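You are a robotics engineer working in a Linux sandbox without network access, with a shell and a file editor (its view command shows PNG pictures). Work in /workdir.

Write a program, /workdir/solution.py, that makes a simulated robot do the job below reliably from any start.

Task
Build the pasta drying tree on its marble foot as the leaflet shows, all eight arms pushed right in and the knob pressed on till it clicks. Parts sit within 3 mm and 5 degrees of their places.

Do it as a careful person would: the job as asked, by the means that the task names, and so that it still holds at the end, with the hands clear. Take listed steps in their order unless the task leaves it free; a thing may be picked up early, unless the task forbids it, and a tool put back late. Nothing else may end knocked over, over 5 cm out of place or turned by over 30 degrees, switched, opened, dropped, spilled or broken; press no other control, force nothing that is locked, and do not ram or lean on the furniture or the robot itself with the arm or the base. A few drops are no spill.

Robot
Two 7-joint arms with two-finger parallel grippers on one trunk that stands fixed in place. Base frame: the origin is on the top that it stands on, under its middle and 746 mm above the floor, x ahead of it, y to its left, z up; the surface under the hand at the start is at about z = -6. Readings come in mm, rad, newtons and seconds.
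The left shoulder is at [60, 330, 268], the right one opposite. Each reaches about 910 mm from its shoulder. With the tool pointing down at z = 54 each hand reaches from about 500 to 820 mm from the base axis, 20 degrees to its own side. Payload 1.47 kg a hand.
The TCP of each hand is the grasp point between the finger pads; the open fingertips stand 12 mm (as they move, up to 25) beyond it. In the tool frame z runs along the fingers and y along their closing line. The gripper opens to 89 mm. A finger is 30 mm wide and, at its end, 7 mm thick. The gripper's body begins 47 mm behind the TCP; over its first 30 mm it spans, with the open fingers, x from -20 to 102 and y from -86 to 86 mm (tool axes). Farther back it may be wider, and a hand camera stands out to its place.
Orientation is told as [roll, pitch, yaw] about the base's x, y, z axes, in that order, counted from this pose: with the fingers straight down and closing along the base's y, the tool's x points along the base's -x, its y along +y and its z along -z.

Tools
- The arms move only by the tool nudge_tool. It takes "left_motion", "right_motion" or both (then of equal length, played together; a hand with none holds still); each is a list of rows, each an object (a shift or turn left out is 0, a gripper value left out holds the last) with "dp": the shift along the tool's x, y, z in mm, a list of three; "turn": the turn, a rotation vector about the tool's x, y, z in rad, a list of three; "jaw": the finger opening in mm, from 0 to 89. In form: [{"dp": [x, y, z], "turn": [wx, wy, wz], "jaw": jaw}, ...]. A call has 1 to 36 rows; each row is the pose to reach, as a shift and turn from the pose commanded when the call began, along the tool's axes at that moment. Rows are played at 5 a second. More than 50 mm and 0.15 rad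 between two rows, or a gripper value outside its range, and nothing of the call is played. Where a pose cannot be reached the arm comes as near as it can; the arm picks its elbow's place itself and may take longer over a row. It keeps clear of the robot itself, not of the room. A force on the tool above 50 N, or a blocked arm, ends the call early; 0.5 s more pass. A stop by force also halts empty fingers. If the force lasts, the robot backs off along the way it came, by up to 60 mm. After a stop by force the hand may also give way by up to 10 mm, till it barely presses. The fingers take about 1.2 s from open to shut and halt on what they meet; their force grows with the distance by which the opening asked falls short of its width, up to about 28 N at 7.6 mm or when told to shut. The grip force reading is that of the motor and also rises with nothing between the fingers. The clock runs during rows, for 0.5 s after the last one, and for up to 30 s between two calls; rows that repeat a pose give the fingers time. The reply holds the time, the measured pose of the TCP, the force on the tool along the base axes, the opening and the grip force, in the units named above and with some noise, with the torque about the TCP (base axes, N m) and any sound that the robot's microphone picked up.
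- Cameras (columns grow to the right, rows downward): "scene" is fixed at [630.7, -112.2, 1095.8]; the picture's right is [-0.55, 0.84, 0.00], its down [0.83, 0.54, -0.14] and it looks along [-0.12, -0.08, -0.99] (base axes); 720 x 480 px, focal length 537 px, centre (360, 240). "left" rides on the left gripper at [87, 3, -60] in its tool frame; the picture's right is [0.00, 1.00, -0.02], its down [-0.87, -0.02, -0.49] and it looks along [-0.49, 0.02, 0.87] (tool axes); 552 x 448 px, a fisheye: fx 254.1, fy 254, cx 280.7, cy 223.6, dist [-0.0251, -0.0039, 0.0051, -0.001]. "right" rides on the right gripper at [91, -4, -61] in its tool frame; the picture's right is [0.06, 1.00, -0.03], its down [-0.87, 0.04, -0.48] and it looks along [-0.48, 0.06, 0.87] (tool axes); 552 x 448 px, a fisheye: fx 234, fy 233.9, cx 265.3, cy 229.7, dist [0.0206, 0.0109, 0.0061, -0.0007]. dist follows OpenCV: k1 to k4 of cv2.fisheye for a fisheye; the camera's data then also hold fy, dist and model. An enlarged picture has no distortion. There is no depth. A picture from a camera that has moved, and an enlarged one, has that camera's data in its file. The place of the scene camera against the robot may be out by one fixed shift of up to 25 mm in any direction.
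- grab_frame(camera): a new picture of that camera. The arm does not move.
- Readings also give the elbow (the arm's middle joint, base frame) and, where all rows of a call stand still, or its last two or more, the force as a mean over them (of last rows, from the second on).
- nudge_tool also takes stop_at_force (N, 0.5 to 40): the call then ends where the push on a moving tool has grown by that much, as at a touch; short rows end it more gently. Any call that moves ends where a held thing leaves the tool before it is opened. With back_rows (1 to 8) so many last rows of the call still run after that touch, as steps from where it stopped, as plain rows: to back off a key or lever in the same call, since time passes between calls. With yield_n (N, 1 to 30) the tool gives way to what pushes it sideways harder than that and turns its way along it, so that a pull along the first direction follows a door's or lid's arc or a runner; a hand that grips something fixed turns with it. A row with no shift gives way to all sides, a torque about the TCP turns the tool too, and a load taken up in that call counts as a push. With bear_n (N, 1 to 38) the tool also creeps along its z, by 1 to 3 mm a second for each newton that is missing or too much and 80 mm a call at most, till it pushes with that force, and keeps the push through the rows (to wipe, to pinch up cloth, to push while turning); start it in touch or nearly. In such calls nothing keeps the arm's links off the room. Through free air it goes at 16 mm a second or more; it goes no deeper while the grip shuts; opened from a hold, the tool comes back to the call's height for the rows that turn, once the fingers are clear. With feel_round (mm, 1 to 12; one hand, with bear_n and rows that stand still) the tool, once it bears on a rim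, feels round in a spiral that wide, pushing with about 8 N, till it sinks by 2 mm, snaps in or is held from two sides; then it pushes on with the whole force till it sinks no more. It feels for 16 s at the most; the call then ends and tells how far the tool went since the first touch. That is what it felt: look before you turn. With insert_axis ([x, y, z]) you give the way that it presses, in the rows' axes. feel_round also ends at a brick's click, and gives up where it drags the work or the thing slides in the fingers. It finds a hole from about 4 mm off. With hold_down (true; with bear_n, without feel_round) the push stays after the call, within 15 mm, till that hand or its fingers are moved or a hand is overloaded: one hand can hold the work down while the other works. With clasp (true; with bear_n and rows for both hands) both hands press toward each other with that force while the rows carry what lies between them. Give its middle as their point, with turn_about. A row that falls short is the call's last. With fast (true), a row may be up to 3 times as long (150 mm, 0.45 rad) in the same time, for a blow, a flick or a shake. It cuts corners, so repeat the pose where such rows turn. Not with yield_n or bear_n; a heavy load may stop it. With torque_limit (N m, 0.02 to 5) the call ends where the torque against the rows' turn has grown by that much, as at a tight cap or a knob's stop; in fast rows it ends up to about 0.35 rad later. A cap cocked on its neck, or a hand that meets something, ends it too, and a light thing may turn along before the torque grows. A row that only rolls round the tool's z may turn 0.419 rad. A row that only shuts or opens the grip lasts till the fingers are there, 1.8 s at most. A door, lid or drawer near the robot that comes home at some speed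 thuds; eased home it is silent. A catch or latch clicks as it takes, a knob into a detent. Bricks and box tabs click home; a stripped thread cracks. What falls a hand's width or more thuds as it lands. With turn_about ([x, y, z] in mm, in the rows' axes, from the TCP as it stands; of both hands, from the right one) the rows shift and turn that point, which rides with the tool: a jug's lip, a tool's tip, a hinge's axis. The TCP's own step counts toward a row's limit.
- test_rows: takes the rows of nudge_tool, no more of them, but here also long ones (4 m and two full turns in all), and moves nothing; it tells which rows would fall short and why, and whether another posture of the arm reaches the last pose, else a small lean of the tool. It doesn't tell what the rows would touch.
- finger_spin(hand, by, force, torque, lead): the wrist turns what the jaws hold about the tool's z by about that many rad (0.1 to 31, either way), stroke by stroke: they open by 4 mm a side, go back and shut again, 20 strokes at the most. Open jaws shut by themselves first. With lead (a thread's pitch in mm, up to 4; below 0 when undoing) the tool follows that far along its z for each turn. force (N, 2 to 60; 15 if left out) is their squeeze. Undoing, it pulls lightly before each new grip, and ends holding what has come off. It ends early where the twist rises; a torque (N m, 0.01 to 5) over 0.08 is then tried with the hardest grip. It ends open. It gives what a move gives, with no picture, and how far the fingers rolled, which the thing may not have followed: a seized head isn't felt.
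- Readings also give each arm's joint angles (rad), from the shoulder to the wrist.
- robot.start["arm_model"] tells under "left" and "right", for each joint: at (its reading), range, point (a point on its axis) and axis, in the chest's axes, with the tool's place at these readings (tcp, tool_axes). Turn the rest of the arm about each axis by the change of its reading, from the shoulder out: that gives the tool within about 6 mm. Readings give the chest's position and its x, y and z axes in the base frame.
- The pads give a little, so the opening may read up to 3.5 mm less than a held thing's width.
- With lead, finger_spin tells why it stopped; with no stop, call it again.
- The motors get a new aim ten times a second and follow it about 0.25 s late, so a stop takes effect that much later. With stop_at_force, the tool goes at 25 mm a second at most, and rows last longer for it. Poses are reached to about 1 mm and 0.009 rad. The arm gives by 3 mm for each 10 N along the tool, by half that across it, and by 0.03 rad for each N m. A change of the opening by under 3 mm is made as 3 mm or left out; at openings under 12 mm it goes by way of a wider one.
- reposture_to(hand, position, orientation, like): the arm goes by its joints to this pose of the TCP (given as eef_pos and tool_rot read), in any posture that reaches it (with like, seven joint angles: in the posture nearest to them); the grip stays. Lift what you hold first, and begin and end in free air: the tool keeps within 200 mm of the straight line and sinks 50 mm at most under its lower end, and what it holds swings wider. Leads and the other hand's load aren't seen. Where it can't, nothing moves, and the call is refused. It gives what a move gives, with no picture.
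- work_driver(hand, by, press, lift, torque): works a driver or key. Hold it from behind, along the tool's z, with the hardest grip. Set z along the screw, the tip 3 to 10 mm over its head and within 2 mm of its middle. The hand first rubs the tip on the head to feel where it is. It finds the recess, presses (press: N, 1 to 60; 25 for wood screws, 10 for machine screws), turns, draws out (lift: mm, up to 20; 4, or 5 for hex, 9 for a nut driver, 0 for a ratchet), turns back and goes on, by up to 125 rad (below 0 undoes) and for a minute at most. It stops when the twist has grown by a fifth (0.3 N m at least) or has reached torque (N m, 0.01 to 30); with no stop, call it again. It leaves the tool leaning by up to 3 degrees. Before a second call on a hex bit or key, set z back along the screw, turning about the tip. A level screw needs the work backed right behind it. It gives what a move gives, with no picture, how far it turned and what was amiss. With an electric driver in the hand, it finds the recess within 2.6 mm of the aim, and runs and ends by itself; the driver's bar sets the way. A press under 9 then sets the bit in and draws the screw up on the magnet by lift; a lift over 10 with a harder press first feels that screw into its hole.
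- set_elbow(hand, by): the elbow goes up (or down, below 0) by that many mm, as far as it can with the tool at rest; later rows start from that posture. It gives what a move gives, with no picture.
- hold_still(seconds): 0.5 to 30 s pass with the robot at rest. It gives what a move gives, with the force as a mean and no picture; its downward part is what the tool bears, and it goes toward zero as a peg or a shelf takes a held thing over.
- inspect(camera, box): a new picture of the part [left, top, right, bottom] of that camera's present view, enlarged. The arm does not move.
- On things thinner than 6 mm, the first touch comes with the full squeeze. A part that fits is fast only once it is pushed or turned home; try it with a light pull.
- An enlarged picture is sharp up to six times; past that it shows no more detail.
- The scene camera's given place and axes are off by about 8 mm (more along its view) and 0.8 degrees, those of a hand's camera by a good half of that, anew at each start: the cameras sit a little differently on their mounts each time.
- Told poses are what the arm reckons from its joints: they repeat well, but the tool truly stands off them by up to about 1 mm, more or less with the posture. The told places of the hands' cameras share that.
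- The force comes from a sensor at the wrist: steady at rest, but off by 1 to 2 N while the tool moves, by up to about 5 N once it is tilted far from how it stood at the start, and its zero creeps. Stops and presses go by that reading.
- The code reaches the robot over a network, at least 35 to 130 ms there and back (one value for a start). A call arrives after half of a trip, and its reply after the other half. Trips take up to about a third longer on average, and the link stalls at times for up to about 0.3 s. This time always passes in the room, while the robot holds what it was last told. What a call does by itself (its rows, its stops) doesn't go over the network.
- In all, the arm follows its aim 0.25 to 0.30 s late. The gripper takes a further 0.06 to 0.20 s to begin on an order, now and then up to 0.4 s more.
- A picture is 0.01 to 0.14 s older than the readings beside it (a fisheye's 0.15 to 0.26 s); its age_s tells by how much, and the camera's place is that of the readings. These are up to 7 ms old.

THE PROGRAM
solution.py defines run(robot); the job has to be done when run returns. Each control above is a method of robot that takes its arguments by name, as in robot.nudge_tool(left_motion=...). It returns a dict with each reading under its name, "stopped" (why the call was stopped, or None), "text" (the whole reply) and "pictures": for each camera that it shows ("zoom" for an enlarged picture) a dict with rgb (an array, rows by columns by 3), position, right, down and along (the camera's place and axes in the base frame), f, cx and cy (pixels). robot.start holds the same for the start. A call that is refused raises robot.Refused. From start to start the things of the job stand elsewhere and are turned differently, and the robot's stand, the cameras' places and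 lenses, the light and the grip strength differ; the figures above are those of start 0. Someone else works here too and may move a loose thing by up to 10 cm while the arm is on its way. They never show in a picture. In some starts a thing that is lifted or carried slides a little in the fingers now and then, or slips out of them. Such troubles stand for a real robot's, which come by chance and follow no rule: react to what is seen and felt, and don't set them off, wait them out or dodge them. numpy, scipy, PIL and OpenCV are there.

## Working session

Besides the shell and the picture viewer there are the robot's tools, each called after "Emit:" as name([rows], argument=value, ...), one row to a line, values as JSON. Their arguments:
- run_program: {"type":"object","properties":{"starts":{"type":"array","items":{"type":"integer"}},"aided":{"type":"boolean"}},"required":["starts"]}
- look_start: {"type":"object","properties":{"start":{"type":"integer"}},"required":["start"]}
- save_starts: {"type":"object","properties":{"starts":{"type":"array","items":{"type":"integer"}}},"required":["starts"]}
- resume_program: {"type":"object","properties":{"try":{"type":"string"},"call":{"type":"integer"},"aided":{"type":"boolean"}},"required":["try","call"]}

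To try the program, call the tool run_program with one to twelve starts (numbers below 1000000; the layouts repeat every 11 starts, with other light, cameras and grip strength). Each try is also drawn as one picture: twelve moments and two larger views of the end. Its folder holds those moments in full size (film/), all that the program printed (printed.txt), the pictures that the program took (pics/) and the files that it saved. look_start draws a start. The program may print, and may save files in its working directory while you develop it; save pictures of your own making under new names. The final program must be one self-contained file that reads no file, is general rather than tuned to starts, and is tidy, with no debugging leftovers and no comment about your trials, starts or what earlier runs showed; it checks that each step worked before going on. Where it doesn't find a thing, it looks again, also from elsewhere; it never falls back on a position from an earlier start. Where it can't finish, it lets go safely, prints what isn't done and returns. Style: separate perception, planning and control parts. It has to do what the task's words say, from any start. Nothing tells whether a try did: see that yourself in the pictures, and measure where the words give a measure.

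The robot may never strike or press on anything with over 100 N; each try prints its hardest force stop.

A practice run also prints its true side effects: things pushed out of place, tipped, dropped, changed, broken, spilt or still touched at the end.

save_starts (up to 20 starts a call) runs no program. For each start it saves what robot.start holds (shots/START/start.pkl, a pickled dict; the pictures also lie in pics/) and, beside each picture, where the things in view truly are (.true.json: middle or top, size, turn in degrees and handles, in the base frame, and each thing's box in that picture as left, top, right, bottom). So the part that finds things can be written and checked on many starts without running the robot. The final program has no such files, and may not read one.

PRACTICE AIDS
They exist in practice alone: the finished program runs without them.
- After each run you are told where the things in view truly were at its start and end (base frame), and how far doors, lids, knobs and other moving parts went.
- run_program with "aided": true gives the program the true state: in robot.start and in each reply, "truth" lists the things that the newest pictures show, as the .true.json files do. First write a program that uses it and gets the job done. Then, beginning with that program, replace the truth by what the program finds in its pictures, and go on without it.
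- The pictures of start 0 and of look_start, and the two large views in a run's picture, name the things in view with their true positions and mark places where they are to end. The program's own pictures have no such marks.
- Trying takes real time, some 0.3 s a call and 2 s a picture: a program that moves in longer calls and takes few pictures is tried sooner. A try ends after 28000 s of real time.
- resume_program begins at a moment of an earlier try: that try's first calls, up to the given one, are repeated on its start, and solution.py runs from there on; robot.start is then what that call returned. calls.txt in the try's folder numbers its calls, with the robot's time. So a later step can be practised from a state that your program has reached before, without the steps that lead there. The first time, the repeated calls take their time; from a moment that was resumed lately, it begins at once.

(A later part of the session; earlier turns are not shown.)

```bash
cd /workdir && cat src/e_job.py
```

```text
# ======================================================================================
# The job
# ======================================================================================

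WIDTHS = {"post": [POST_WIDTH], "head": [2 * NECK_RADIUS, 2 * COLLAR_RADIUS], "dowel": [2 * DOWEL_RADIUS],
          "knob": [2 * KNOB_RADIUS]}
SURVEY_SPOTS = [(260, 170), (400, -190), (180, -60), (570, -200), (90, 130), (270, 330), (420, 20), (260, -260)]
PECKS = 1.9 * np.array([(0, 0, 0), X, -X, Y, -Y, 2 * X, -2 * X, X + Y, -X - Y, X - Y, Y - X])    # tries round a hole
SEATING_FORCE = 40.0        # more than a dowel's press fit takes
PIVOT_TORQUE = 0.22         # N m: more than pivots a dowel in its hole, less than turns the foot


@dataclass
class Load:
    hand: str
    kind: str
    held: np.ndarray        # the part's pose in the tool's frame
    tipped: bool            # whether it is only held to be stood up
    wrenched: bool          # whether it took force to free it, so that it may have rolled in the fingers


class Job:
    def __init__(self, robot):
        self.rig, self.world = Rig(robot), World()
        self.sight = Sight(self.world, robot.start["pictures"], self.rig.aim)
        self.arms = {hand: ArmModel(robot.start, hand, self.sight.mounts[hand]) for hand in OTHER}
        self.planner = Planner(self.world, self.arms)
        self.tactics = Tactics(self.world, self.planner)
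        self.load = None
        self.proud = None           # the hole whose dowel is started but not yet home
        self.crooked = set(range(8))
        self.knob_sits = self.knob_clicked = False
        self.tree_missed = False

    # ---- getting about

    def carried(self, hand):
        load = self.load
        return load_balls(load.kind, load.held, self.world.scale) if load and load.hand == hand else ()

    def go(self, hand, posture):
        rig, other = self.rig, OTHER[hand]
        if np.abs(rig.posture(hand) - posture).max() > 0.02:
            rods = self.planner.arm_rods(other, rig.posture(other), rig.opening(other), self.carried(other))
            route = self.planner.path(hand, rig.posture(hand), posture, rods, rig.opening(hand), self.carried(hand))
            if route is None:
                raise Setback(f"the {hand} arm has no free way")
            rig.travel(hand, self.arms[hand], route)

    def park(self, hand):
        self.go(hand, self.planner.rest[hand])

    def begin(self, choice, what, jaw=None, alone=True):
        """Brings a hand to the first pose of a choice, with the other hand out of the way."""
        if choice.mark < 0:
            raise Setback(f"no hand can {what}")
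        rig, hand = self.rig, choice.hand
        if alone:
            self.park(OTHER[hand])
        if jaw is not None and jaw < rig.opening(hand) - 8:
            rig.grip(hand, jaw)
        try:
            self.go(hand, choice.postures[0])
            rig.reach(hand, choice.poses[0], jaw=jaw)
        except Setback:
            self.planner.balked.append((hand, choice.postures[0]))
            raise
        return hand

    def get_ready(self):
        rig = self.rig
        for hand in OTHER:
            rise = max(0, HEADROOM + 50 - rig.pose(hand)[2, 3])
            rig.move(hand, shifted(rig.aim[hand], UP * rise))
        near = {hand: np.linalg.norm(origin(rig.pose(hand)) - self.arms[OTHER[hand]].base) for hand in OTHER}
        for hand in sorted(OTHER, key=near.get):
            self.park(hand)

    # ---- looking

    def look(self, hand, points=None):
        """A picture from a hand's camera, enlarged so as to just show the points."""
        rig = self.rig
        box = None if points is None else self.sight.box(hand, rig.pose(hand), points)
        picture = rig.picture(hand, box)
        return self.sight.view(hand, {side: (rig.pose(side), rig.opening(side)) for side in OTHER}, picture)

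    def survey(self, wanted):
        """Looks over the table from one place after another till it has seen so many of each kind."""
        world, sight = self.world, self.sight
        hands = [hand for hand in OTHER if not self.carried(hand)]
        found = {kind: [] for kind in wanted}
        for spot in world.missed + SURVEY_SPOTS:
            choice = best(choice for hand in hands
                          for choice in self.tactics.vantages(hand, np.r_[spot, world.table], 440, (-30, -15)))
            lacking = [kind for kind in wanted if len(found[kind]) < wanted[kind]]
            if not lacking:
                break
            if choice.mark > 0:
                view = self.look(self.begin(choice, "look", jaw=89))
                for kind in lacking:
                    self.collect(choice.hand, kind, sight.spot(kind, view, wanted[kind] + 2), found[kind], wanted[kind])
        world.missed = []
        for kind, parts in found.items():
            if not parts:
                raise Setback(f"no {kind} is to be seen")
            world.loose[kind] = parts
            world.seen_dowels += [part.copy() for part in parts if kind == "dowel"]
            world.outline += [corner[:2] for part in parts for corner in sight.bounds(kind, part, -5)]

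    def collect(self, hand, kind, guesses, found, count):
        """Adds to those found the guesses that an enlarged picture bears out."""
        for guess in guesses:
            if len(found) < count and not any(same_place(guess, other) for other in found):
                part = self.sight.fit_loose(kind, guess, [self.look(hand, self.sight.bounds(kind, guess, 28))])
                if part is not None and not any(same_place(part, other) for other in found):
                    found.append(part)

    def measure_foot(self):
        """Finds the foot, the table's height, the kit's size and how the cameras sit on the hands."""
        rig, world = self.rig, self.world
        self.survey({"foot": 1})
        world.foot = world.loose.pop("foot")[0]
        world.foot[2, 3] = world.table + FOOT_HEIGHT
        looks = []
        for hand in OTHER:
            for choice in self.tactics.calibration_tour(hand):
                self.begin(choice, "look at the foot")
                looks.append((hand, self.look(hand, self.sight.bounds("foot", world.foot, 22))))
        offsets = self.sight.calibrate(looks)
        if offsets is None:
            raise Setback("the looks at the foot don't agree")
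        for hand, offset in offsets.items():
            rig.offset[hand] = rig.offset[hand] + offset
            rig.aim[hand] = shifted(rig.aim[hand], offset)

    def find_parts(self):
        self.survey({"post": 1, "head": 1, "knob": 1, "dowel": 8})

    def find_tree(self):
        """Finds the foot again, and with it all that it carries."""
        world = self.world
        choice = best(choice for hand in OTHER if not self.carried(hand)
                      for choice in self.tactics.vantages(hand, origin(world.foot), 480, (-45, -30, -15)))
        hand = self.begin(choice, "look for the foot", jaw=89)
        foot = self.sight.hunt_foot(self.look(hand, self.sight.bounds("foot", world.foot, 100)))
        if foot is None:
            raise Setback("the foot is not to be seen")
        shift = (origin(foot) - origin(world.foot)) * [1, 1, 0]
        world.foot = shifted(world.foot, shift)
        world.head = None if world.head is None else shifted(world.head, shift)

    def see(self, hand, kind, guess, margin, window=None):
        """The pose of the foot or of a part that stands on it."""
        view = self.look(hand, self.sight.bounds(window or kind, guess, margin))
        found = self.sight.fit(kind, guess, [view], LYING if kind == "foot" else STANDING)
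        if found is None:
            self.tree_missed = True
            raise Setback(f"the {kind} is not where it was")
        return found

    def see_head(self, hand):
        world = self.world
        world.head = self.see(hand, "head", world.head, 22)
        world.foot = shifted(world.foot, (origin(world.head) - origin(world.foot)) * [1, 1, 0])

    def locate(self, hand, kind, part):
        """Puts right the pose of a loose part and of those beside it, from where the hand is and from a step aside."""
        rig, world = self.rig, self.world
        here, bounds = rig.aim[hand], self.sight.bounds(kind, part, 18)
        views = []
        aside = self.tactics.step_aside(hand, rig.posture(hand), rig.opening(hand))
        if aside is not None:
            rig.reach(hand, here @ aside)
            views.append(self.look(hand, bounds))
            rig.reach(hand, here)
        views.append(self.look(hand, bounds))
        for other in world.loose[kind]:
            if np.linalg.norm(origin(other) - origin(part)) < 42:
                found = self.sight.fit_loose(kind, other, views)
                if found is not None:
                    other[:] = found
                elif other is part:
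                    self.lose(kind, origin(part))
                    raise Setback(f"the {kind} is not where it was")

    # ---- taking and putting

    def take(self, kind, part, hands=tuple(OTHER)):
        """Looks at a loose part from close by, grips it and lifts it."""
        rig, world = self.rig, self.world
        choice = self.close_in(kind, part, hands)
        hand, (clear, over, grasp) = choice.hand, choice.poses
        rig.reach(hand, over, jaw=OPENING[kind])
        window = self.sight.bounds(kind, part, 25)
        before = self.look(hand, window) if kind == "dowel" else None
        self.grasp(hand, kind, grasp, bite(choice.option) - LEAST_BITE if kind == "dowel" else 4.5)
        held = inverse(rig.pose(hand)) @ grasp @ choice.option
        held = pose(origin(held) * [1, 0, 1], np.cross(axis(held), axis(held) * [1, 0, 1])) @ pose(turn=turn_of(held))
        lain, jammed = rig.aim[hand], kind == "dowel" and self.tactics.is_jammed(part)
        if jammed:
            self.unhook(choice, part)
        self.load = Load(hand, kind, held, is_tipped(kind, part), jammed)
        rig.move(hand, shifted(lain, UP * 14), over, step=6)
        self.check_load()
        if before and not self.sight.rest_stayed(part, before, self.look(hand, window)):
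            world.stuck.append(part.copy())
            rig.move(hand, lain, step=3, guard=6, free=False)
            self.let_go(hand, OPENING[kind], over)
            raise Setback("the rest came up with the dowel")
        world.loose[kind] = [other for other in world.loose[kind] if other is not part]
        rig.reach(hand, clear, step=15)

    def close_in(self, kind, part, hands):
        """Brings a hand over a loose part; gives the way to take it as it is seen from there."""
        choice = self.tactics.taking(kind, part, hands)
        for _ in range(3):
            hand = self.begin(choice, f"take the {kind}", jaw=56)
            self.locate(hand, kind, part)
            choice = self.tactics.taking(kind, part, hands, like=choice)
            if choice.hand == hand and np.abs(choice.postures[0] - self.rig.posture(hand)).max() < ALIKE + 0.1:
                return choice
        raise Setback(f"no grip on the {kind} holds up to a close look")

    def grasp(self, hand, kind, tool, slack=4.5):
        """Lowers the open fingers round a part, to within slack of a pose, and shuts them on it."""
        rig = self.rig
        idle = rig.force(hand)
        for _ in range(2):
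            rig.move(hand, tool, step=3, guard=5, free=False)
            self.ease(hand, idle)
            if rig.pose(hand)[2, 3] - tool[2, 3] < slack:
                break
        else:
            self.world.futile.append(tool)
            raise Setback(f"the fingers met something above the {kind}")
        width = rig.grip(hand, 0)
        if not any(-4 < width - usual * self.world.scale < 2.5 for usual in WIDTHS[kind]):
            self.world.futile.append(tool)
            raise Setback(f"the fingers shut to {width} mm, which is not the {kind}")

    def unhook(self, taking, dowel):
        """Works a gripped dowel out from between the lugs while the other hand's fingertips hold the rest down."""
        rig, hand = self.rig, taking.hand
        choice = self.tactics.pinning(taking, dowel)
        if choice.mark < 0:
            return
        helper = self.begin(choice, "hold the rest down", jaw=0, alone=False)
        clear, over, touch = choice.poses
        self.world.futile.append(touch)
        rig.reach(helper, over, step=12)
        idle = {side: rig.force(side) for side in OTHER}
        rig.move(helper, shifted(touch, -UP * 14), step=2, guard=8, free=False)
        for _ in range(4):
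            push = rig.force(helper) - idle[helper]
            rig.move(helper, shifted(rig.aim[helper], np.clip((push - 26 * UP) / [5, 5, 2], -6, 6)), step=2, free=False)
        for move in [move @ rig.aim[hand] for move in self.tactics.unhooking(dowel)]:
            rig.move(hand, move, step=1.2, free=False)
        for _ in range(8):
            if 2.5 < (idle[hand] - rig.force(hand))[2] < 20:
                rig.move(hand, shifted(rig.aim[hand], UP * 2), step=1.2, free=False)
        rig.move(helper, over, clear, step=12)

    def ease(self, hand, idle):
        """Lifts a hand that bears on something till it just doesn't."""
        for _ in range(3):
            push = (self.rig.force(hand) - idle)[2]
            if push < 1.2:
                return
            self.rig.move(hand, shifted(self.rig.aim[hand], UP * (0.7 + push / 3)), free=False)

    def lose(self, kind, near):
        self.world.loose[kind] = []
        self.world.missed.append(near[:2])

    def need(self, kind, count=1):
        if not self.world.loose[kind]:
            self.survey({kind: count})

    def check_load(self):
        load = self.load
        if self.rig.opening(load.hand) < WIDTHS[load.kind][0] * self.world.scale - 5:
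            self.load, self.world.upset = None, True
            self.lose(load.kind, origin(self.rig.pose(load.hand)))
            raise Setback(f"the {load.kind} slipped out of the fingers")

    def check_hold(self):
        """Sees with the carrying hand's camera how its load lies in the fingers."""
        self.check_load()
        load, tool = self.load, self.rig.pose(self.load.hand)
        view = self.look(load.hand, self.sight.bounds(load.kind, tool @ load.held, 10, held=load.kind != "dowel"))
        self.fit_load(view, (HELD, SLID))

    def fit_load(self, view, spreads):
        view = view.within(self.rig.pose(self.load.hand))
        for spread in spreads:
            held = self.sight.fit(self.load.kind, self.load.held, [view], spread)
            if held is not None:
                self.load.held = held
                return True
        return False

    def aim_load(self, goal, at, step=15):
        """Brings the load to a pose, truest at this height on its axis."""
        rig, load = self.rig, self.load
        rig.reach(load.hand, goal @ inverse(load.held), step=step)
        error = self.world.on_axis(goal, at) - self.world.on_axis(rig.pose(load.hand) @ load.held, at)
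        if np.linalg.norm(error) > 0.45:
< truncated lines 310-470 >
...d(hold)
        if self.proud is None:
            self.enter_dowel(hand, holder, fit.option)
        self.press_dowel(hand, holder, fit.option)
        self.let_go(holder, OPENING["head"], shifted(rig.aim[holder], UP * 55))

    def hold_head(self, hold):
        holder = self.begin(hold, "hold the head", jaw=OPENING["head"], alone=False)
        self.see_head(holder)
        grip = self.tactics.neck_grip(bearing(axis(hold.poses[0], 0)))
        self.rig.reach(holder, shifted(grip, UP * 28))
        self.grasp(holder, "head", grip)
        return holder

    def sight_dowel(self, hand, holder, hole):
        """Sees the head and the carried dowel with the same camera, that of the hand that holds the head."""
        rig, world, load = self.rig, self.world, self.load
        self.check_hold()
        self.see_head(holder)
        ahead = world.seat(hole) @ pose(UP * (HOLE_DEPTH * world.scale + 14))
        rig.reach(hand, ahead @ inverse(load.held), step=12)
        self.check_load()
        if not self.fit_load(self.look(holder, self.sight.bounds("dowel", ahead, 14, held=True)), (CHECKED, HELD)):
            raise Setback("the dowel is not to be seen in the fingers")

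    def enter_dowel(self, hand, holder, hole):
        """Starts the carried dowel in its hole, firmly enough to stay there, and lets go of it."""
        rig, world = self.rig, self.world
        for offset in PECKS:
            self.sight_dowel(hand, holder, hole)
            mouth = world.seat(hole) @ pose(UP * HOLE_DEPTH * world.scale)
            depth = partial(self.depth, mouth, origin(rig.pose(holder)))
            self.aim_load(mouth @ pose(offset + UP * 4), -DOWEL_LENGTH / 2)
            clear = shifted(rig.aim[hand], 10 * axis(mouth))
            went, tight = self.feed(axis(mouth), depth)
            if went > 5:
                break
            rig.reach(hand, clear, step=5)
        else:
            raise Setback("the dowel won't go into its hole")
        if self.load.wrenched or not tight:
            dowel = rig.aim[hand] @ self.load.held
            self.roll_tight(dowel @ pose(UP * origin(inverse(dowel) @ mouth)), depth)
        world.filled.add(hole)
        self.proud = hole
        self.let_go(hand, 26, shifted(rig.aim[hand], 45 * axis(mouth)))

    def depth(self, mouth, anchor):
        """How far the carried dowel is past the mouth of its hole, which moves as the holder does from its anchor."""
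        rig, load = self.rig, self.load
        give = origin(rig.pose(OTHER[load.hand])) - anchor
        return (origin(mouth) + give - origin(rig.pose(load.hand) @ load.held)) @ axis(mouth)

    def feed(self, out, depth):
        """Moves the dowel on, yielding sideways, till it meets a firm resistance. Tells how deep it went, and
        whether it met any."""
        rig, hand = self.rig, self.load.hand
        idle, shift = rig.force(hand), -10 * out
        for _ in range(8):
            rig.reach(hand, shifted(rig.aim[hand], shift), step=2, free=False)
            self.check_load()
            push = rig.force(hand) - idle
            force, went = push @ out, depth()
            if force > 13 or went > 14 or (force > 6 and went < 4):
                break
            shift = np.clip((push - force * out) / 4, -1, 1) - np.clip((15 - force) / 2, 2, 5) * out
        rig.reach(hand, shifted(rig.aim[hand], out * force / 2), step=3, free=False)
        return went, force > 4

    def roll_tight(self, mouth, depth):
        """Rolls the dowel in the mouth of its hole to where it fits tightest, and feeds it in so."""
        load = self.load
        rolls = self.tactics.rolls(load.hand, self.rig.postures(), mouth, load.held)
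        slack, tightest = self.feel_fit(mouth, depth, rolls)
        now = roll_of(load.held)
        tightest = np.clip(wrap(now + tightest, np.pi / 2), -MOST_ROLL, MOST_ROLL) - now
        if np.abs(rolls - tightest).min() < ROLL_STEP:
            self.roll_load(mouth, tightest)
            if self.feed(axis(mouth), depth)[1]:
                return
        self.roll_load(mouth, slack, UP * 17)
        load.held, load.wrenched = load.held @ pose(turn=-UP * tightest), False
        raise Setback("the dowel is slack in its hole the way it is held")

    def feel_fit(self, mouth, depth, rolls):
        """Tries the dowel lightly at one roll after another till it changes from slack to tight or back.
        Tells a roll at which it is slack, and the one at which it should be tightest."""
        tight = []
        for roll in rolls:
            self.roll_load(mouth, roll)
            start = depth()
            self.roll_load(mouth, roll, -UP * 11)
            tight.append(depth() - start < 7)
            if tight[-1] != tight[0]:
                edge, beyond = roll - np.sign(roll) * ROLL_STEP / 2, np.sign(roll) * TIGHT_ROLL
                return (0.0, edge + beyond) if tight[-1] else (roll, edge - beyond)
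        return 0.0, rolls.mean() + (0 if tight[0] else np.pi / 4)

    def roll_load(self, mouth, roll, then=(0, 0, 0)):
        """Rolls the carried dowel with its tip just within the mouth of a hole, and then shifts it in its own axes."""
        rig, load = self.rig, self.load
        now = turn_of(inverse(mouth) @ rig.aim[load.hand] @ load.held)[2]
        way = [mouth @ pose(-UP * 3, UP * angle) for angle in np.linspace(now, roll, 4)]
        rig.reach(load.hand, *[dowel @ inverse(load.held) for dowel in (*way, way[-1] @ pose(then))], step=3, free=False)
        self.check_load()

    def press_dowel(self, hand, holder, hole):
        """Pushes a started dowel home by its end, against the hand on the neck."""
        rig, world = self.rig, self.world
        seat = world.seat(hole)
        behind = self.tactics.push_pose(seat @ pose(UP * (HOLE_DEPTH * world.scale + 2)))
        rig.reach(hand, behind)
        rig.grip(hand, 0)
        rest = origin(rig.aim[holder])
        for _ in range(3):
            short = self.push_end(hand, holder, seat)
            rig.move_both({hand: origin(behind) - origin(rig.aim[hand]), holder: rest - origin(rig.aim[holder])}, 5)
            if short < 0.5:
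                break
        rig.reach(hand, shifted(rig.aim[hand], UP * 50))
        if short >= 0.5:
            raise Setback("the dowel won't go right in")
        self.proud = None
        if short == -np.inf:
            world.filled.remove(hole)
            self.lose("dowel", origin(seat))
            raise Setback("the dowel has fallen out of its hole")

    def push_end(self, hand, holder, seat):
        """Pushes harder and harder. The holder keeps its place; the pusher yields so as not to bend the
        dowel, which would jam. Tells how far short of home it stopped: -inf if there was nothing to push."""
        rig, out = self.rig, axis(seat)
        idle, idle_moment, holder_idle = rig.force(hand), rig.moment(hand), rig.force(holder)
        anchor, root = origin(rig.pose(holder)), self.world.on_axis(seat, DOWEL_ROOT)
        length = np.linalg.norm(origin(self.tactics.push_pose(seat)) - root)
        shifts, hard_at = {hand: -20 * out, holder: 4 * out}, []
        for _ in range(18):
            if not rig.move_both(shifts, int(np.linalg.norm(shifts[hand]) / 4) + 1):
                break
            push, give = rig.force(hand) - idle, anchor - origin(rig.pose(holder))
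            lever = origin(rig.pose(hand)) + give - root
            bending = 1000 * (rig.moment(hand) - idle_moment) + np.cross(lever, push)
            sideways = np.cross(bending, lever) / (lever @ lever)
            force, short = push @ out, np.linalg.norm(lever) - length
            if short < -6 and force < 3:
                return -np.inf
            hard_at = hard_at + [short] if force > SEATING_FORCE - 8 else []
            if len(hard_at) > 2 and force > SEATING_FORCE and short < 0.5 and hard_at[-3] - short < 0.7:
                return short
            advance = np.clip((SEATING_FORCE + 4 - force) / 2, -2, 7)
            give[2] = np.clip((rig.force(holder) - holder_idle)[2] / 6, -1, 1)
            shifts = {hand: (give @ out - advance) * out + np.clip((2.5 if short > 0 else 1) * sideways, -3, 3),
                      holder: give + 0.25 * advance * unit(out * [1, 1, 0])}
        return np.inf

    def true_arms(self):
        """Sets every arm straight, and once more those that then stand askew when seen from above."""
        for _ in range(3):
            while self.crooked:
                choice = handiest(self.tactics.turnings(self.crooked, [0, 0.2, -0.2]), self.rig.postures())
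                if choice.mark > 0:
                    self.true_arm(choice)
                self.crooked.remove(choice.option[0])
            crown = self.world.on_axis(self.world.head, HOLE_HEIGHT)
            choices = [choice for hand in OTHER for choice in self.tactics.vantages(hand, crown, 380)]
            if choices:
                hand = self.begin(handiest(choices, self.rig.postures()), "look at the arms", jaw=89)
                tips = [self.world.on_axis(self.world.seat(hole), DOWEL_LENGTH / 2 + 15) for hole in range(8)]
                self.crooked = self.sight.crooked_arms(self.look(hand, np.array(tips)))
            if not self.crooked:
                return

    def true_arm(self, choice):
        """Pivots a dowel from one end of the sideways play in its hole to the other, and then to the middle."""
        rig = self.rig
        hand = self.begin(choice, "set an arm straight", jaw=PEEPING)
        self.see_head(hand)
        self.grasp(hand, "dowel", self.tactics.root_grip(*choice.option))
        start = rig.aim[hand]
        stops = self.feel_play(hand, PIVOT_TORQUE)
        rig.move(hand, turned(start, origin(self.world.head), stops[0] - 1.6 * DOWEL_PLAY), step=2, free=False)
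        self.let_go(hand, PEEPING, shifted(rig.aim[hand], UP * 50))

    def feel_play(self, hand, torque):
        """Turns a hand round the head's axis, one way and then the other. Tells at which angles it met the torque."""
        rig, start, stops = self.rig, self.rig.aim[hand], []
        for angle in (17 * DEG, -20 * DEG):
            rig.twist(hand, origin(self.world.head), angle, torque)
            stops.append(turn_of(rig.pose(hand) @ inverse(start))[2])
        return stops

    def set_knob(self):
        rig, world = self.rig, self.world
        if self.knob_sits:
            return
        choice, home = self.bring("knob")
        hand = choice.hand
        self.see_head(hand)
        home = shifted(home, world.on_axis(world.head, NECK_TOP) - origin(home))
        for offset in PECKS @ choice.poses[0][:3, :3].T:
            self.check_hold()
            if self.lower(shifted(home, offset), 0, (PEG_TOP - NECK_TOP) * world.scale, 4) < 7:
                break
            rig.reach(hand, shifted(rig.aim[hand], UP * 20), step=10)
        else:
            raise Setback("the knob won't go onto its peg")
        self.knob_sits, self.knob_clicked = True, rig.heard("snap", "click")
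        self.let_go(hand, OPENING["knob"], shifted(rig.aim[hand], UP * 45))

    def press_knob(self):
        """Presses on the knob with the shut fingertips, harder and harder, till it has clicked."""
        rig = self.rig
        choice = self.tactics.from_above(NECK_TOP + KNOB_HEIGHT, 0, rig.postures())
        hand, top = self.begin(choice, "press the knob", jaw=0), choice.poses[1]
        rig.reach(hand, shifted(top, UP * 10), step=10)
        idle, sink = rig.force(hand), 12
        for _ in range(12):
            astray = (origin(top) - origin(rig.pose(hand))) * [1, 1, 0]
            rig.move(hand, shifted(rig.aim[hand], astray - UP * sink), step=3, free=False)
            force = (rig.force(hand) - idle)[2]
            self.knob_clicked |= rig.heard("snap", "click")
            if force > (20 if self.knob_clicked else SEATING_FORCE):
                break
            sink = np.clip((SEATING_FORCE + 3 - force) / 3, 1, 4)
        rig.reach(hand, choice.poses[0], step=10)
        if not self.knob_clicked:
            raise Setback("the knob has not clicked")

    def square_head(self):
        """Turns the head to the middle of the play that the post has in it and in the foot."""
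        rig = self.rig
        choice = self.tactics.from_above(DISC_TOP + 2, OPENING["head"], rig.postures())
        hand = self.begin(choice, "turn the head", jaw=OPENING["head"])
        self.grasp(hand, "head", choice.poses[1])
        start = rig.aim[hand]
        stops = self.feel_play(hand, PIVOT_TORQUE / 2)
        rig.move(hand, turned(start, origin(self.world.head), np.mean(stops)), step=2, free=False)
        self.let_go(hand, OPENING["head"], shifted(rig.aim[hand], UP * 65))

    def clear_hands(self):
        for hand in OTHER:
            self.park(hand)

    # ---- setbacks

    def draw_back(self):
        """Empty hands let go of what they steady, and both hands rise."""
        rig = self.rig
        if self.load:
            with suppress(Setback):
                self.check_load()
        for hand in OTHER:
            if not self.carried(hand) and 3 < rig.opening(hand) < 80 and rig.reading[f"{hand}_grasp_force"] > 8:
                rig.grip(hand, rig.opening(hand) + 9)
            if rig.pose(hand)[2, 3] < HEADROOM:
                rig.move(hand, shifted(rig.aim[hand], UP * 25), backed(shifted(rig.aim[hand], UP * 25), 35), step=10)

    def attempt(self, step, tries=12):
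        """Tries a step till it has worked. A fit or a plan that comes to nothing counts as a setback, too."""
        for count in range(1, tries + 1):
            try:
                if count > 1:
                    self.draw_back()
                if self.tree_missed:
                    self.tree_missed = False
                    self.find_tree()
                if self.load and count % 3 == 0:
                    self.put_down()
                step()
                return True
            except (Setback, ValueError, LookupError) as trouble:
                print(f"Setback: {trouble}.")
        return False

    def steps(self):
        return ([("raising the hands", self.get_ready), ("finding the foot", self.measure_foot),
                 ("finding the parts", self.find_parts), ("the post", self.set_post), ("the head", self.set_head),
                 ("laying the knob ready", self.free_knob)]
                + [(f"arm {count}", partial(self.fit_arm, count)) for count in range(1, 9)]
                + [("setting the arms straight", self.true_arms), ("the knob", self.set_knob),
                   ("pressing the knob on", self.press_knob), ("squaring the head", self.square_head)])

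    def leave(self):
        if self.load:
            self.put_down()
        self.clear_hands()


def run(robot):
    job = Job(robot)
    steps = job.steps()
    while steps and job.attempt(steps[0][1]):
        steps.pop(0)
    if steps:
        print("Not done:", ", ".join(name for name, _ in steps))
        job.attempt(job.draw_back)
    job.attempt(job.leave)
```

```bash
cd /workdir && sed -n 305,475p src/e_job.py
```

```text
        """Brings the load to a pose, truest at this height on its axis."""
        rig, load = self.rig, self.load
        rig.reach(load.hand, goal @ inverse(load.held), step=step)
        error = self.world.on_axis(goal, at) - self.world.on_axis(rig.pose(load.hand) @ load.held, at)
        if np.linalg.norm(error) > 0.45:
            rig.reach(load.hand, shifted(rig.aim[load.hand], error))

    def lower(self, home, at, depth, force):
        """Lowers the load into or onto its place till it bears; tells how far short of home it is."""
        rig, load = self.rig, self.load
        self.aim_load(shifted(home, UP * (depth + 5)), at)
        rig.move(load.hand, shifted(rig.aim[load.hand], -UP * (depth + 5 + force / 3)), step=2, guard=force, free=False)
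        self.check_load()
        return self.world.on_axis(rig.pose(load.hand) @ load.held, at)[2] - self.world.on_axis(home, at)[2]

    def let_go(self, hand, jaw, *retreat):
        self.rig.grip(hand, jaw)
        if self.carried(hand):
            self.load = None
        self.rig.reach(hand, *retreat)

    def fetch(self, kind):
        """Takes the post, head or knob, unless it is in hand. One that has tipped over is first stood up."""
        for _ in range(6):
            if not self.load:
                self.need(kind)
                self.take(kind, self.world.loose[kind][0])
            if not self.load.tipped:
                return
            self.put_down()
        raise Setback(f"the {kind} won't stand up")

    def bring(self, kind):
        """Carries the post, head or knob over its place."""
        self.fetch(kind)
        choice = self.tactics.mounting(self.load.hand, kind, self.load.held)
        self.begin(choice, f"mount the {kind}")
        self.check_load()
        return choice, choice.poses[1] @ self.load.held

    def put_down(self):
        """Puts the load on a free spot of the table from which it is easily taken."""
        rig, load = self.rig, self.load
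        self.check_hold()
        choice = self.tactics.putting(load.hand, load.kind, load.held)
        hand = self.begin(choice, f"put the {load.kind} down")
        rig.reach(hand, shifted(choice.poses[1], UP * 12), step=15)
        self.check_load()
        idle = rig.force(hand)
        rig.move(hand, shifted(choice.poses[1], -UP * 4), step=2, guard=3, free=False)
        self.ease(hand, idle)
        self.world.loose[load.kind].append(choice.option)
        if load.tipped:
            self.lose(load.kind, origin(choice.option))
        self.let_go(hand, OPENING[load.kind], shifted(rig.aim[hand], UP * 15), choice.poses[0])

    # ---- the steps

    def set_post(self):
        rig, world = self.rig, self.world
        if world.post_stands:
            return
        world.stand = self.tactics.stand()
        choice, home = self.bring("post")
        hand = choice.hand
        foot = self.see(hand, "foot", world.foot, 14, "socket")
        foot = pose(origin(foot), UP * bearing(axis(foot, 0)))
        home, world.foot = foot @ inverse(world.foot) @ home, foot
        for offset in PECKS:
            self.check_hold()
            if self.lower(home @ pose(offset), -POST_LENGTH / 2, TENON_LENGTH * world.scale, 14) < 4:
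                break
            rig.reach(hand, shifted(rig.aim[hand], UP * 25), step=10)
        else:
            raise Setback("the post won't go into the foot")
        self.shift_foot(hand, home)
        world.post_stands = True
        self.let_go(hand, OPENING["post"], backed(rig.aim[hand], 70))

    def shift_foot(self, hand, post):
        """Slides the foot by the post to where the tree has room."""
        rig, world = self.rig, self.world
        grip = post @ inverse(self.load.held)
        shift, angle = origin(world.stand) - origin(world.foot), turn_of(inverse(world.foot) @ world.stand)[2]
        shift[2] = 0
        if np.linalg.norm(shift) > 6 or abs(angle) > 8 * DEG:
            play = unit(shift + 1e-6) * min(7, np.linalg.norm(shift) / 2)
            beyond = angle + 3.5 * DEG * np.sign(angle) * (abs(angle) > 8 * DEG)
            way = [shifted(turned(grip, origin(post), share * beyond), share * (shift + play))
                   for share in (0, 0.5, 1)]
            rig.move(hand, *way, step=6, free=False)
            grip, world.foot = (shifted(turned(thing, origin(post), angle), shift) for thing in (grip, world.foot))
        rig.move(hand, grip, step=6, free=False)

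    def set_head(self):
        rig, world = self.rig, self.world
        if world.head is not None:
            return
        choice, home = self.bring("head")
        hand = choice.hand
        post = world.foot @ pose(UP * (POST_LENGTH / 2 - TENON_LENGTH) * world.scale)
        rig.reach(hand, choice.poses[0] @ pose(-X * 50))
        change = self.see(hand, "post", post, 20) @ inverse(post)
        for offset, twist in itertools.product(PECKS, (0, choice.option)):
            self.check_hold()
            goal = change @ shifted(turned(home, origin(home), twist), offset)
            if self.lower(goal, 0, TENON_LENGTH * world.scale, 6) < 6:
                break
            rig.reach(hand, shifted(rig.aim[hand], UP * 12), step=10)
        else:
            raise Setback("the head won't go onto the post")
        rig.move(hand, goal @ inverse(self.load.held), free=False)
        world.head = change @ world.foot @ pose(UP * (POST_LENGTH - 2 * TENON_LENGTH) * world.scale)
        self.let_go(hand, OPENING["head"], shifted(rig.aim[hand], UP * 55))
        self.see_head(hand)

    def free_knob(self):
        """Moves the knob aside if the tree's arms would keep the hands from it."""
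        if not self.load:
            self.need("knob")
            if self.tactics.knob_is_handy(self.world.loose["knob"][0]):
                return
            self.take("knob", self.world.loose["knob"][0])
        self.put_down()

    def turn_tree(self, angle):
        """Turns the whole tree on the table by one of its arms, and keeps it from wandering off its site."""
        rig, world = self.rig, self.world
        if not angle:
            return
        choice = self.tactics.turning(angle, [hand for hand in OTHER if not self.carried(hand)])
        hand = self.begin(choice, "turn the tree", jaw=PEEPING)
        self.see_head(hand)
        grip, lag = self.tactics.root_grip(*choice.option), np.sign(angle) * TURN_LAG
        homeward = np.clip(origin(world.stand) - origin(world.head), -15, 15) * [1, 1, 0]
        self.grasp(hand, "dowel", grip)
        way = [shifted(turned(rig.aim[hand], origin(world.head), share * (angle + lag)), share * homeward)
               for share in np.linspace(0, 1, 9)[1:]]
        rig.move(hand, *way, step=6, free=False)
        world.head = turned(rig.pose(hand), origin(rig.pose(hand)), -lag) @ inverse(grip) @ world.head
        self.let_go(hand, PEEPING, shifted(rig.aim[hand], UP * 50))
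        self.see_head(hand)

    def fetch_dowel(self):
        """Takes a dowel, unless one is in hand, with the tree turned so that a hole is within easy reach."""
        if not self.load:
            self.need("dowel", 8 - len(self.world.filled))
            angle, hand, dowel = self.tactics.next_arm()
            self.turn_tree(angle)
            self.take("dowel", dowel, [hand])
        self.check_hold()
        self.turn_tree(self.tactics.turn_for(self.load.hand, self.load.held))

    def fit_arm(self, count):
        """Sees to it that so many arms are home."""
        rig, world = self.rig, self.world
        if self.proud is not None:
            ways = [self.tactics.fitting(hand, self.proud) for hand in OTHER]
        elif len(world.filled) >= count:
            return
        else:
            self.fetch_dowel()
            ways = [self.tactics.fitting(self.load.hand, hole, self.load.held) for hole in self.tactics.open_holes()]
        fit, hold = max(ways, key=lambda pair: pair[0].mark)
        hand = self.begin(fit, "bring the dowel to a hole")
        holder = self.hold_head(hold)
        if self.proud is None:
            self.enter_dowel(hand, holder, fit.option)
        self.press_dowel(hand, holder, fit.option)
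        self.let_go(holder, OPENING["head"], shifted(rig.aim[holder], UP * 55))
```

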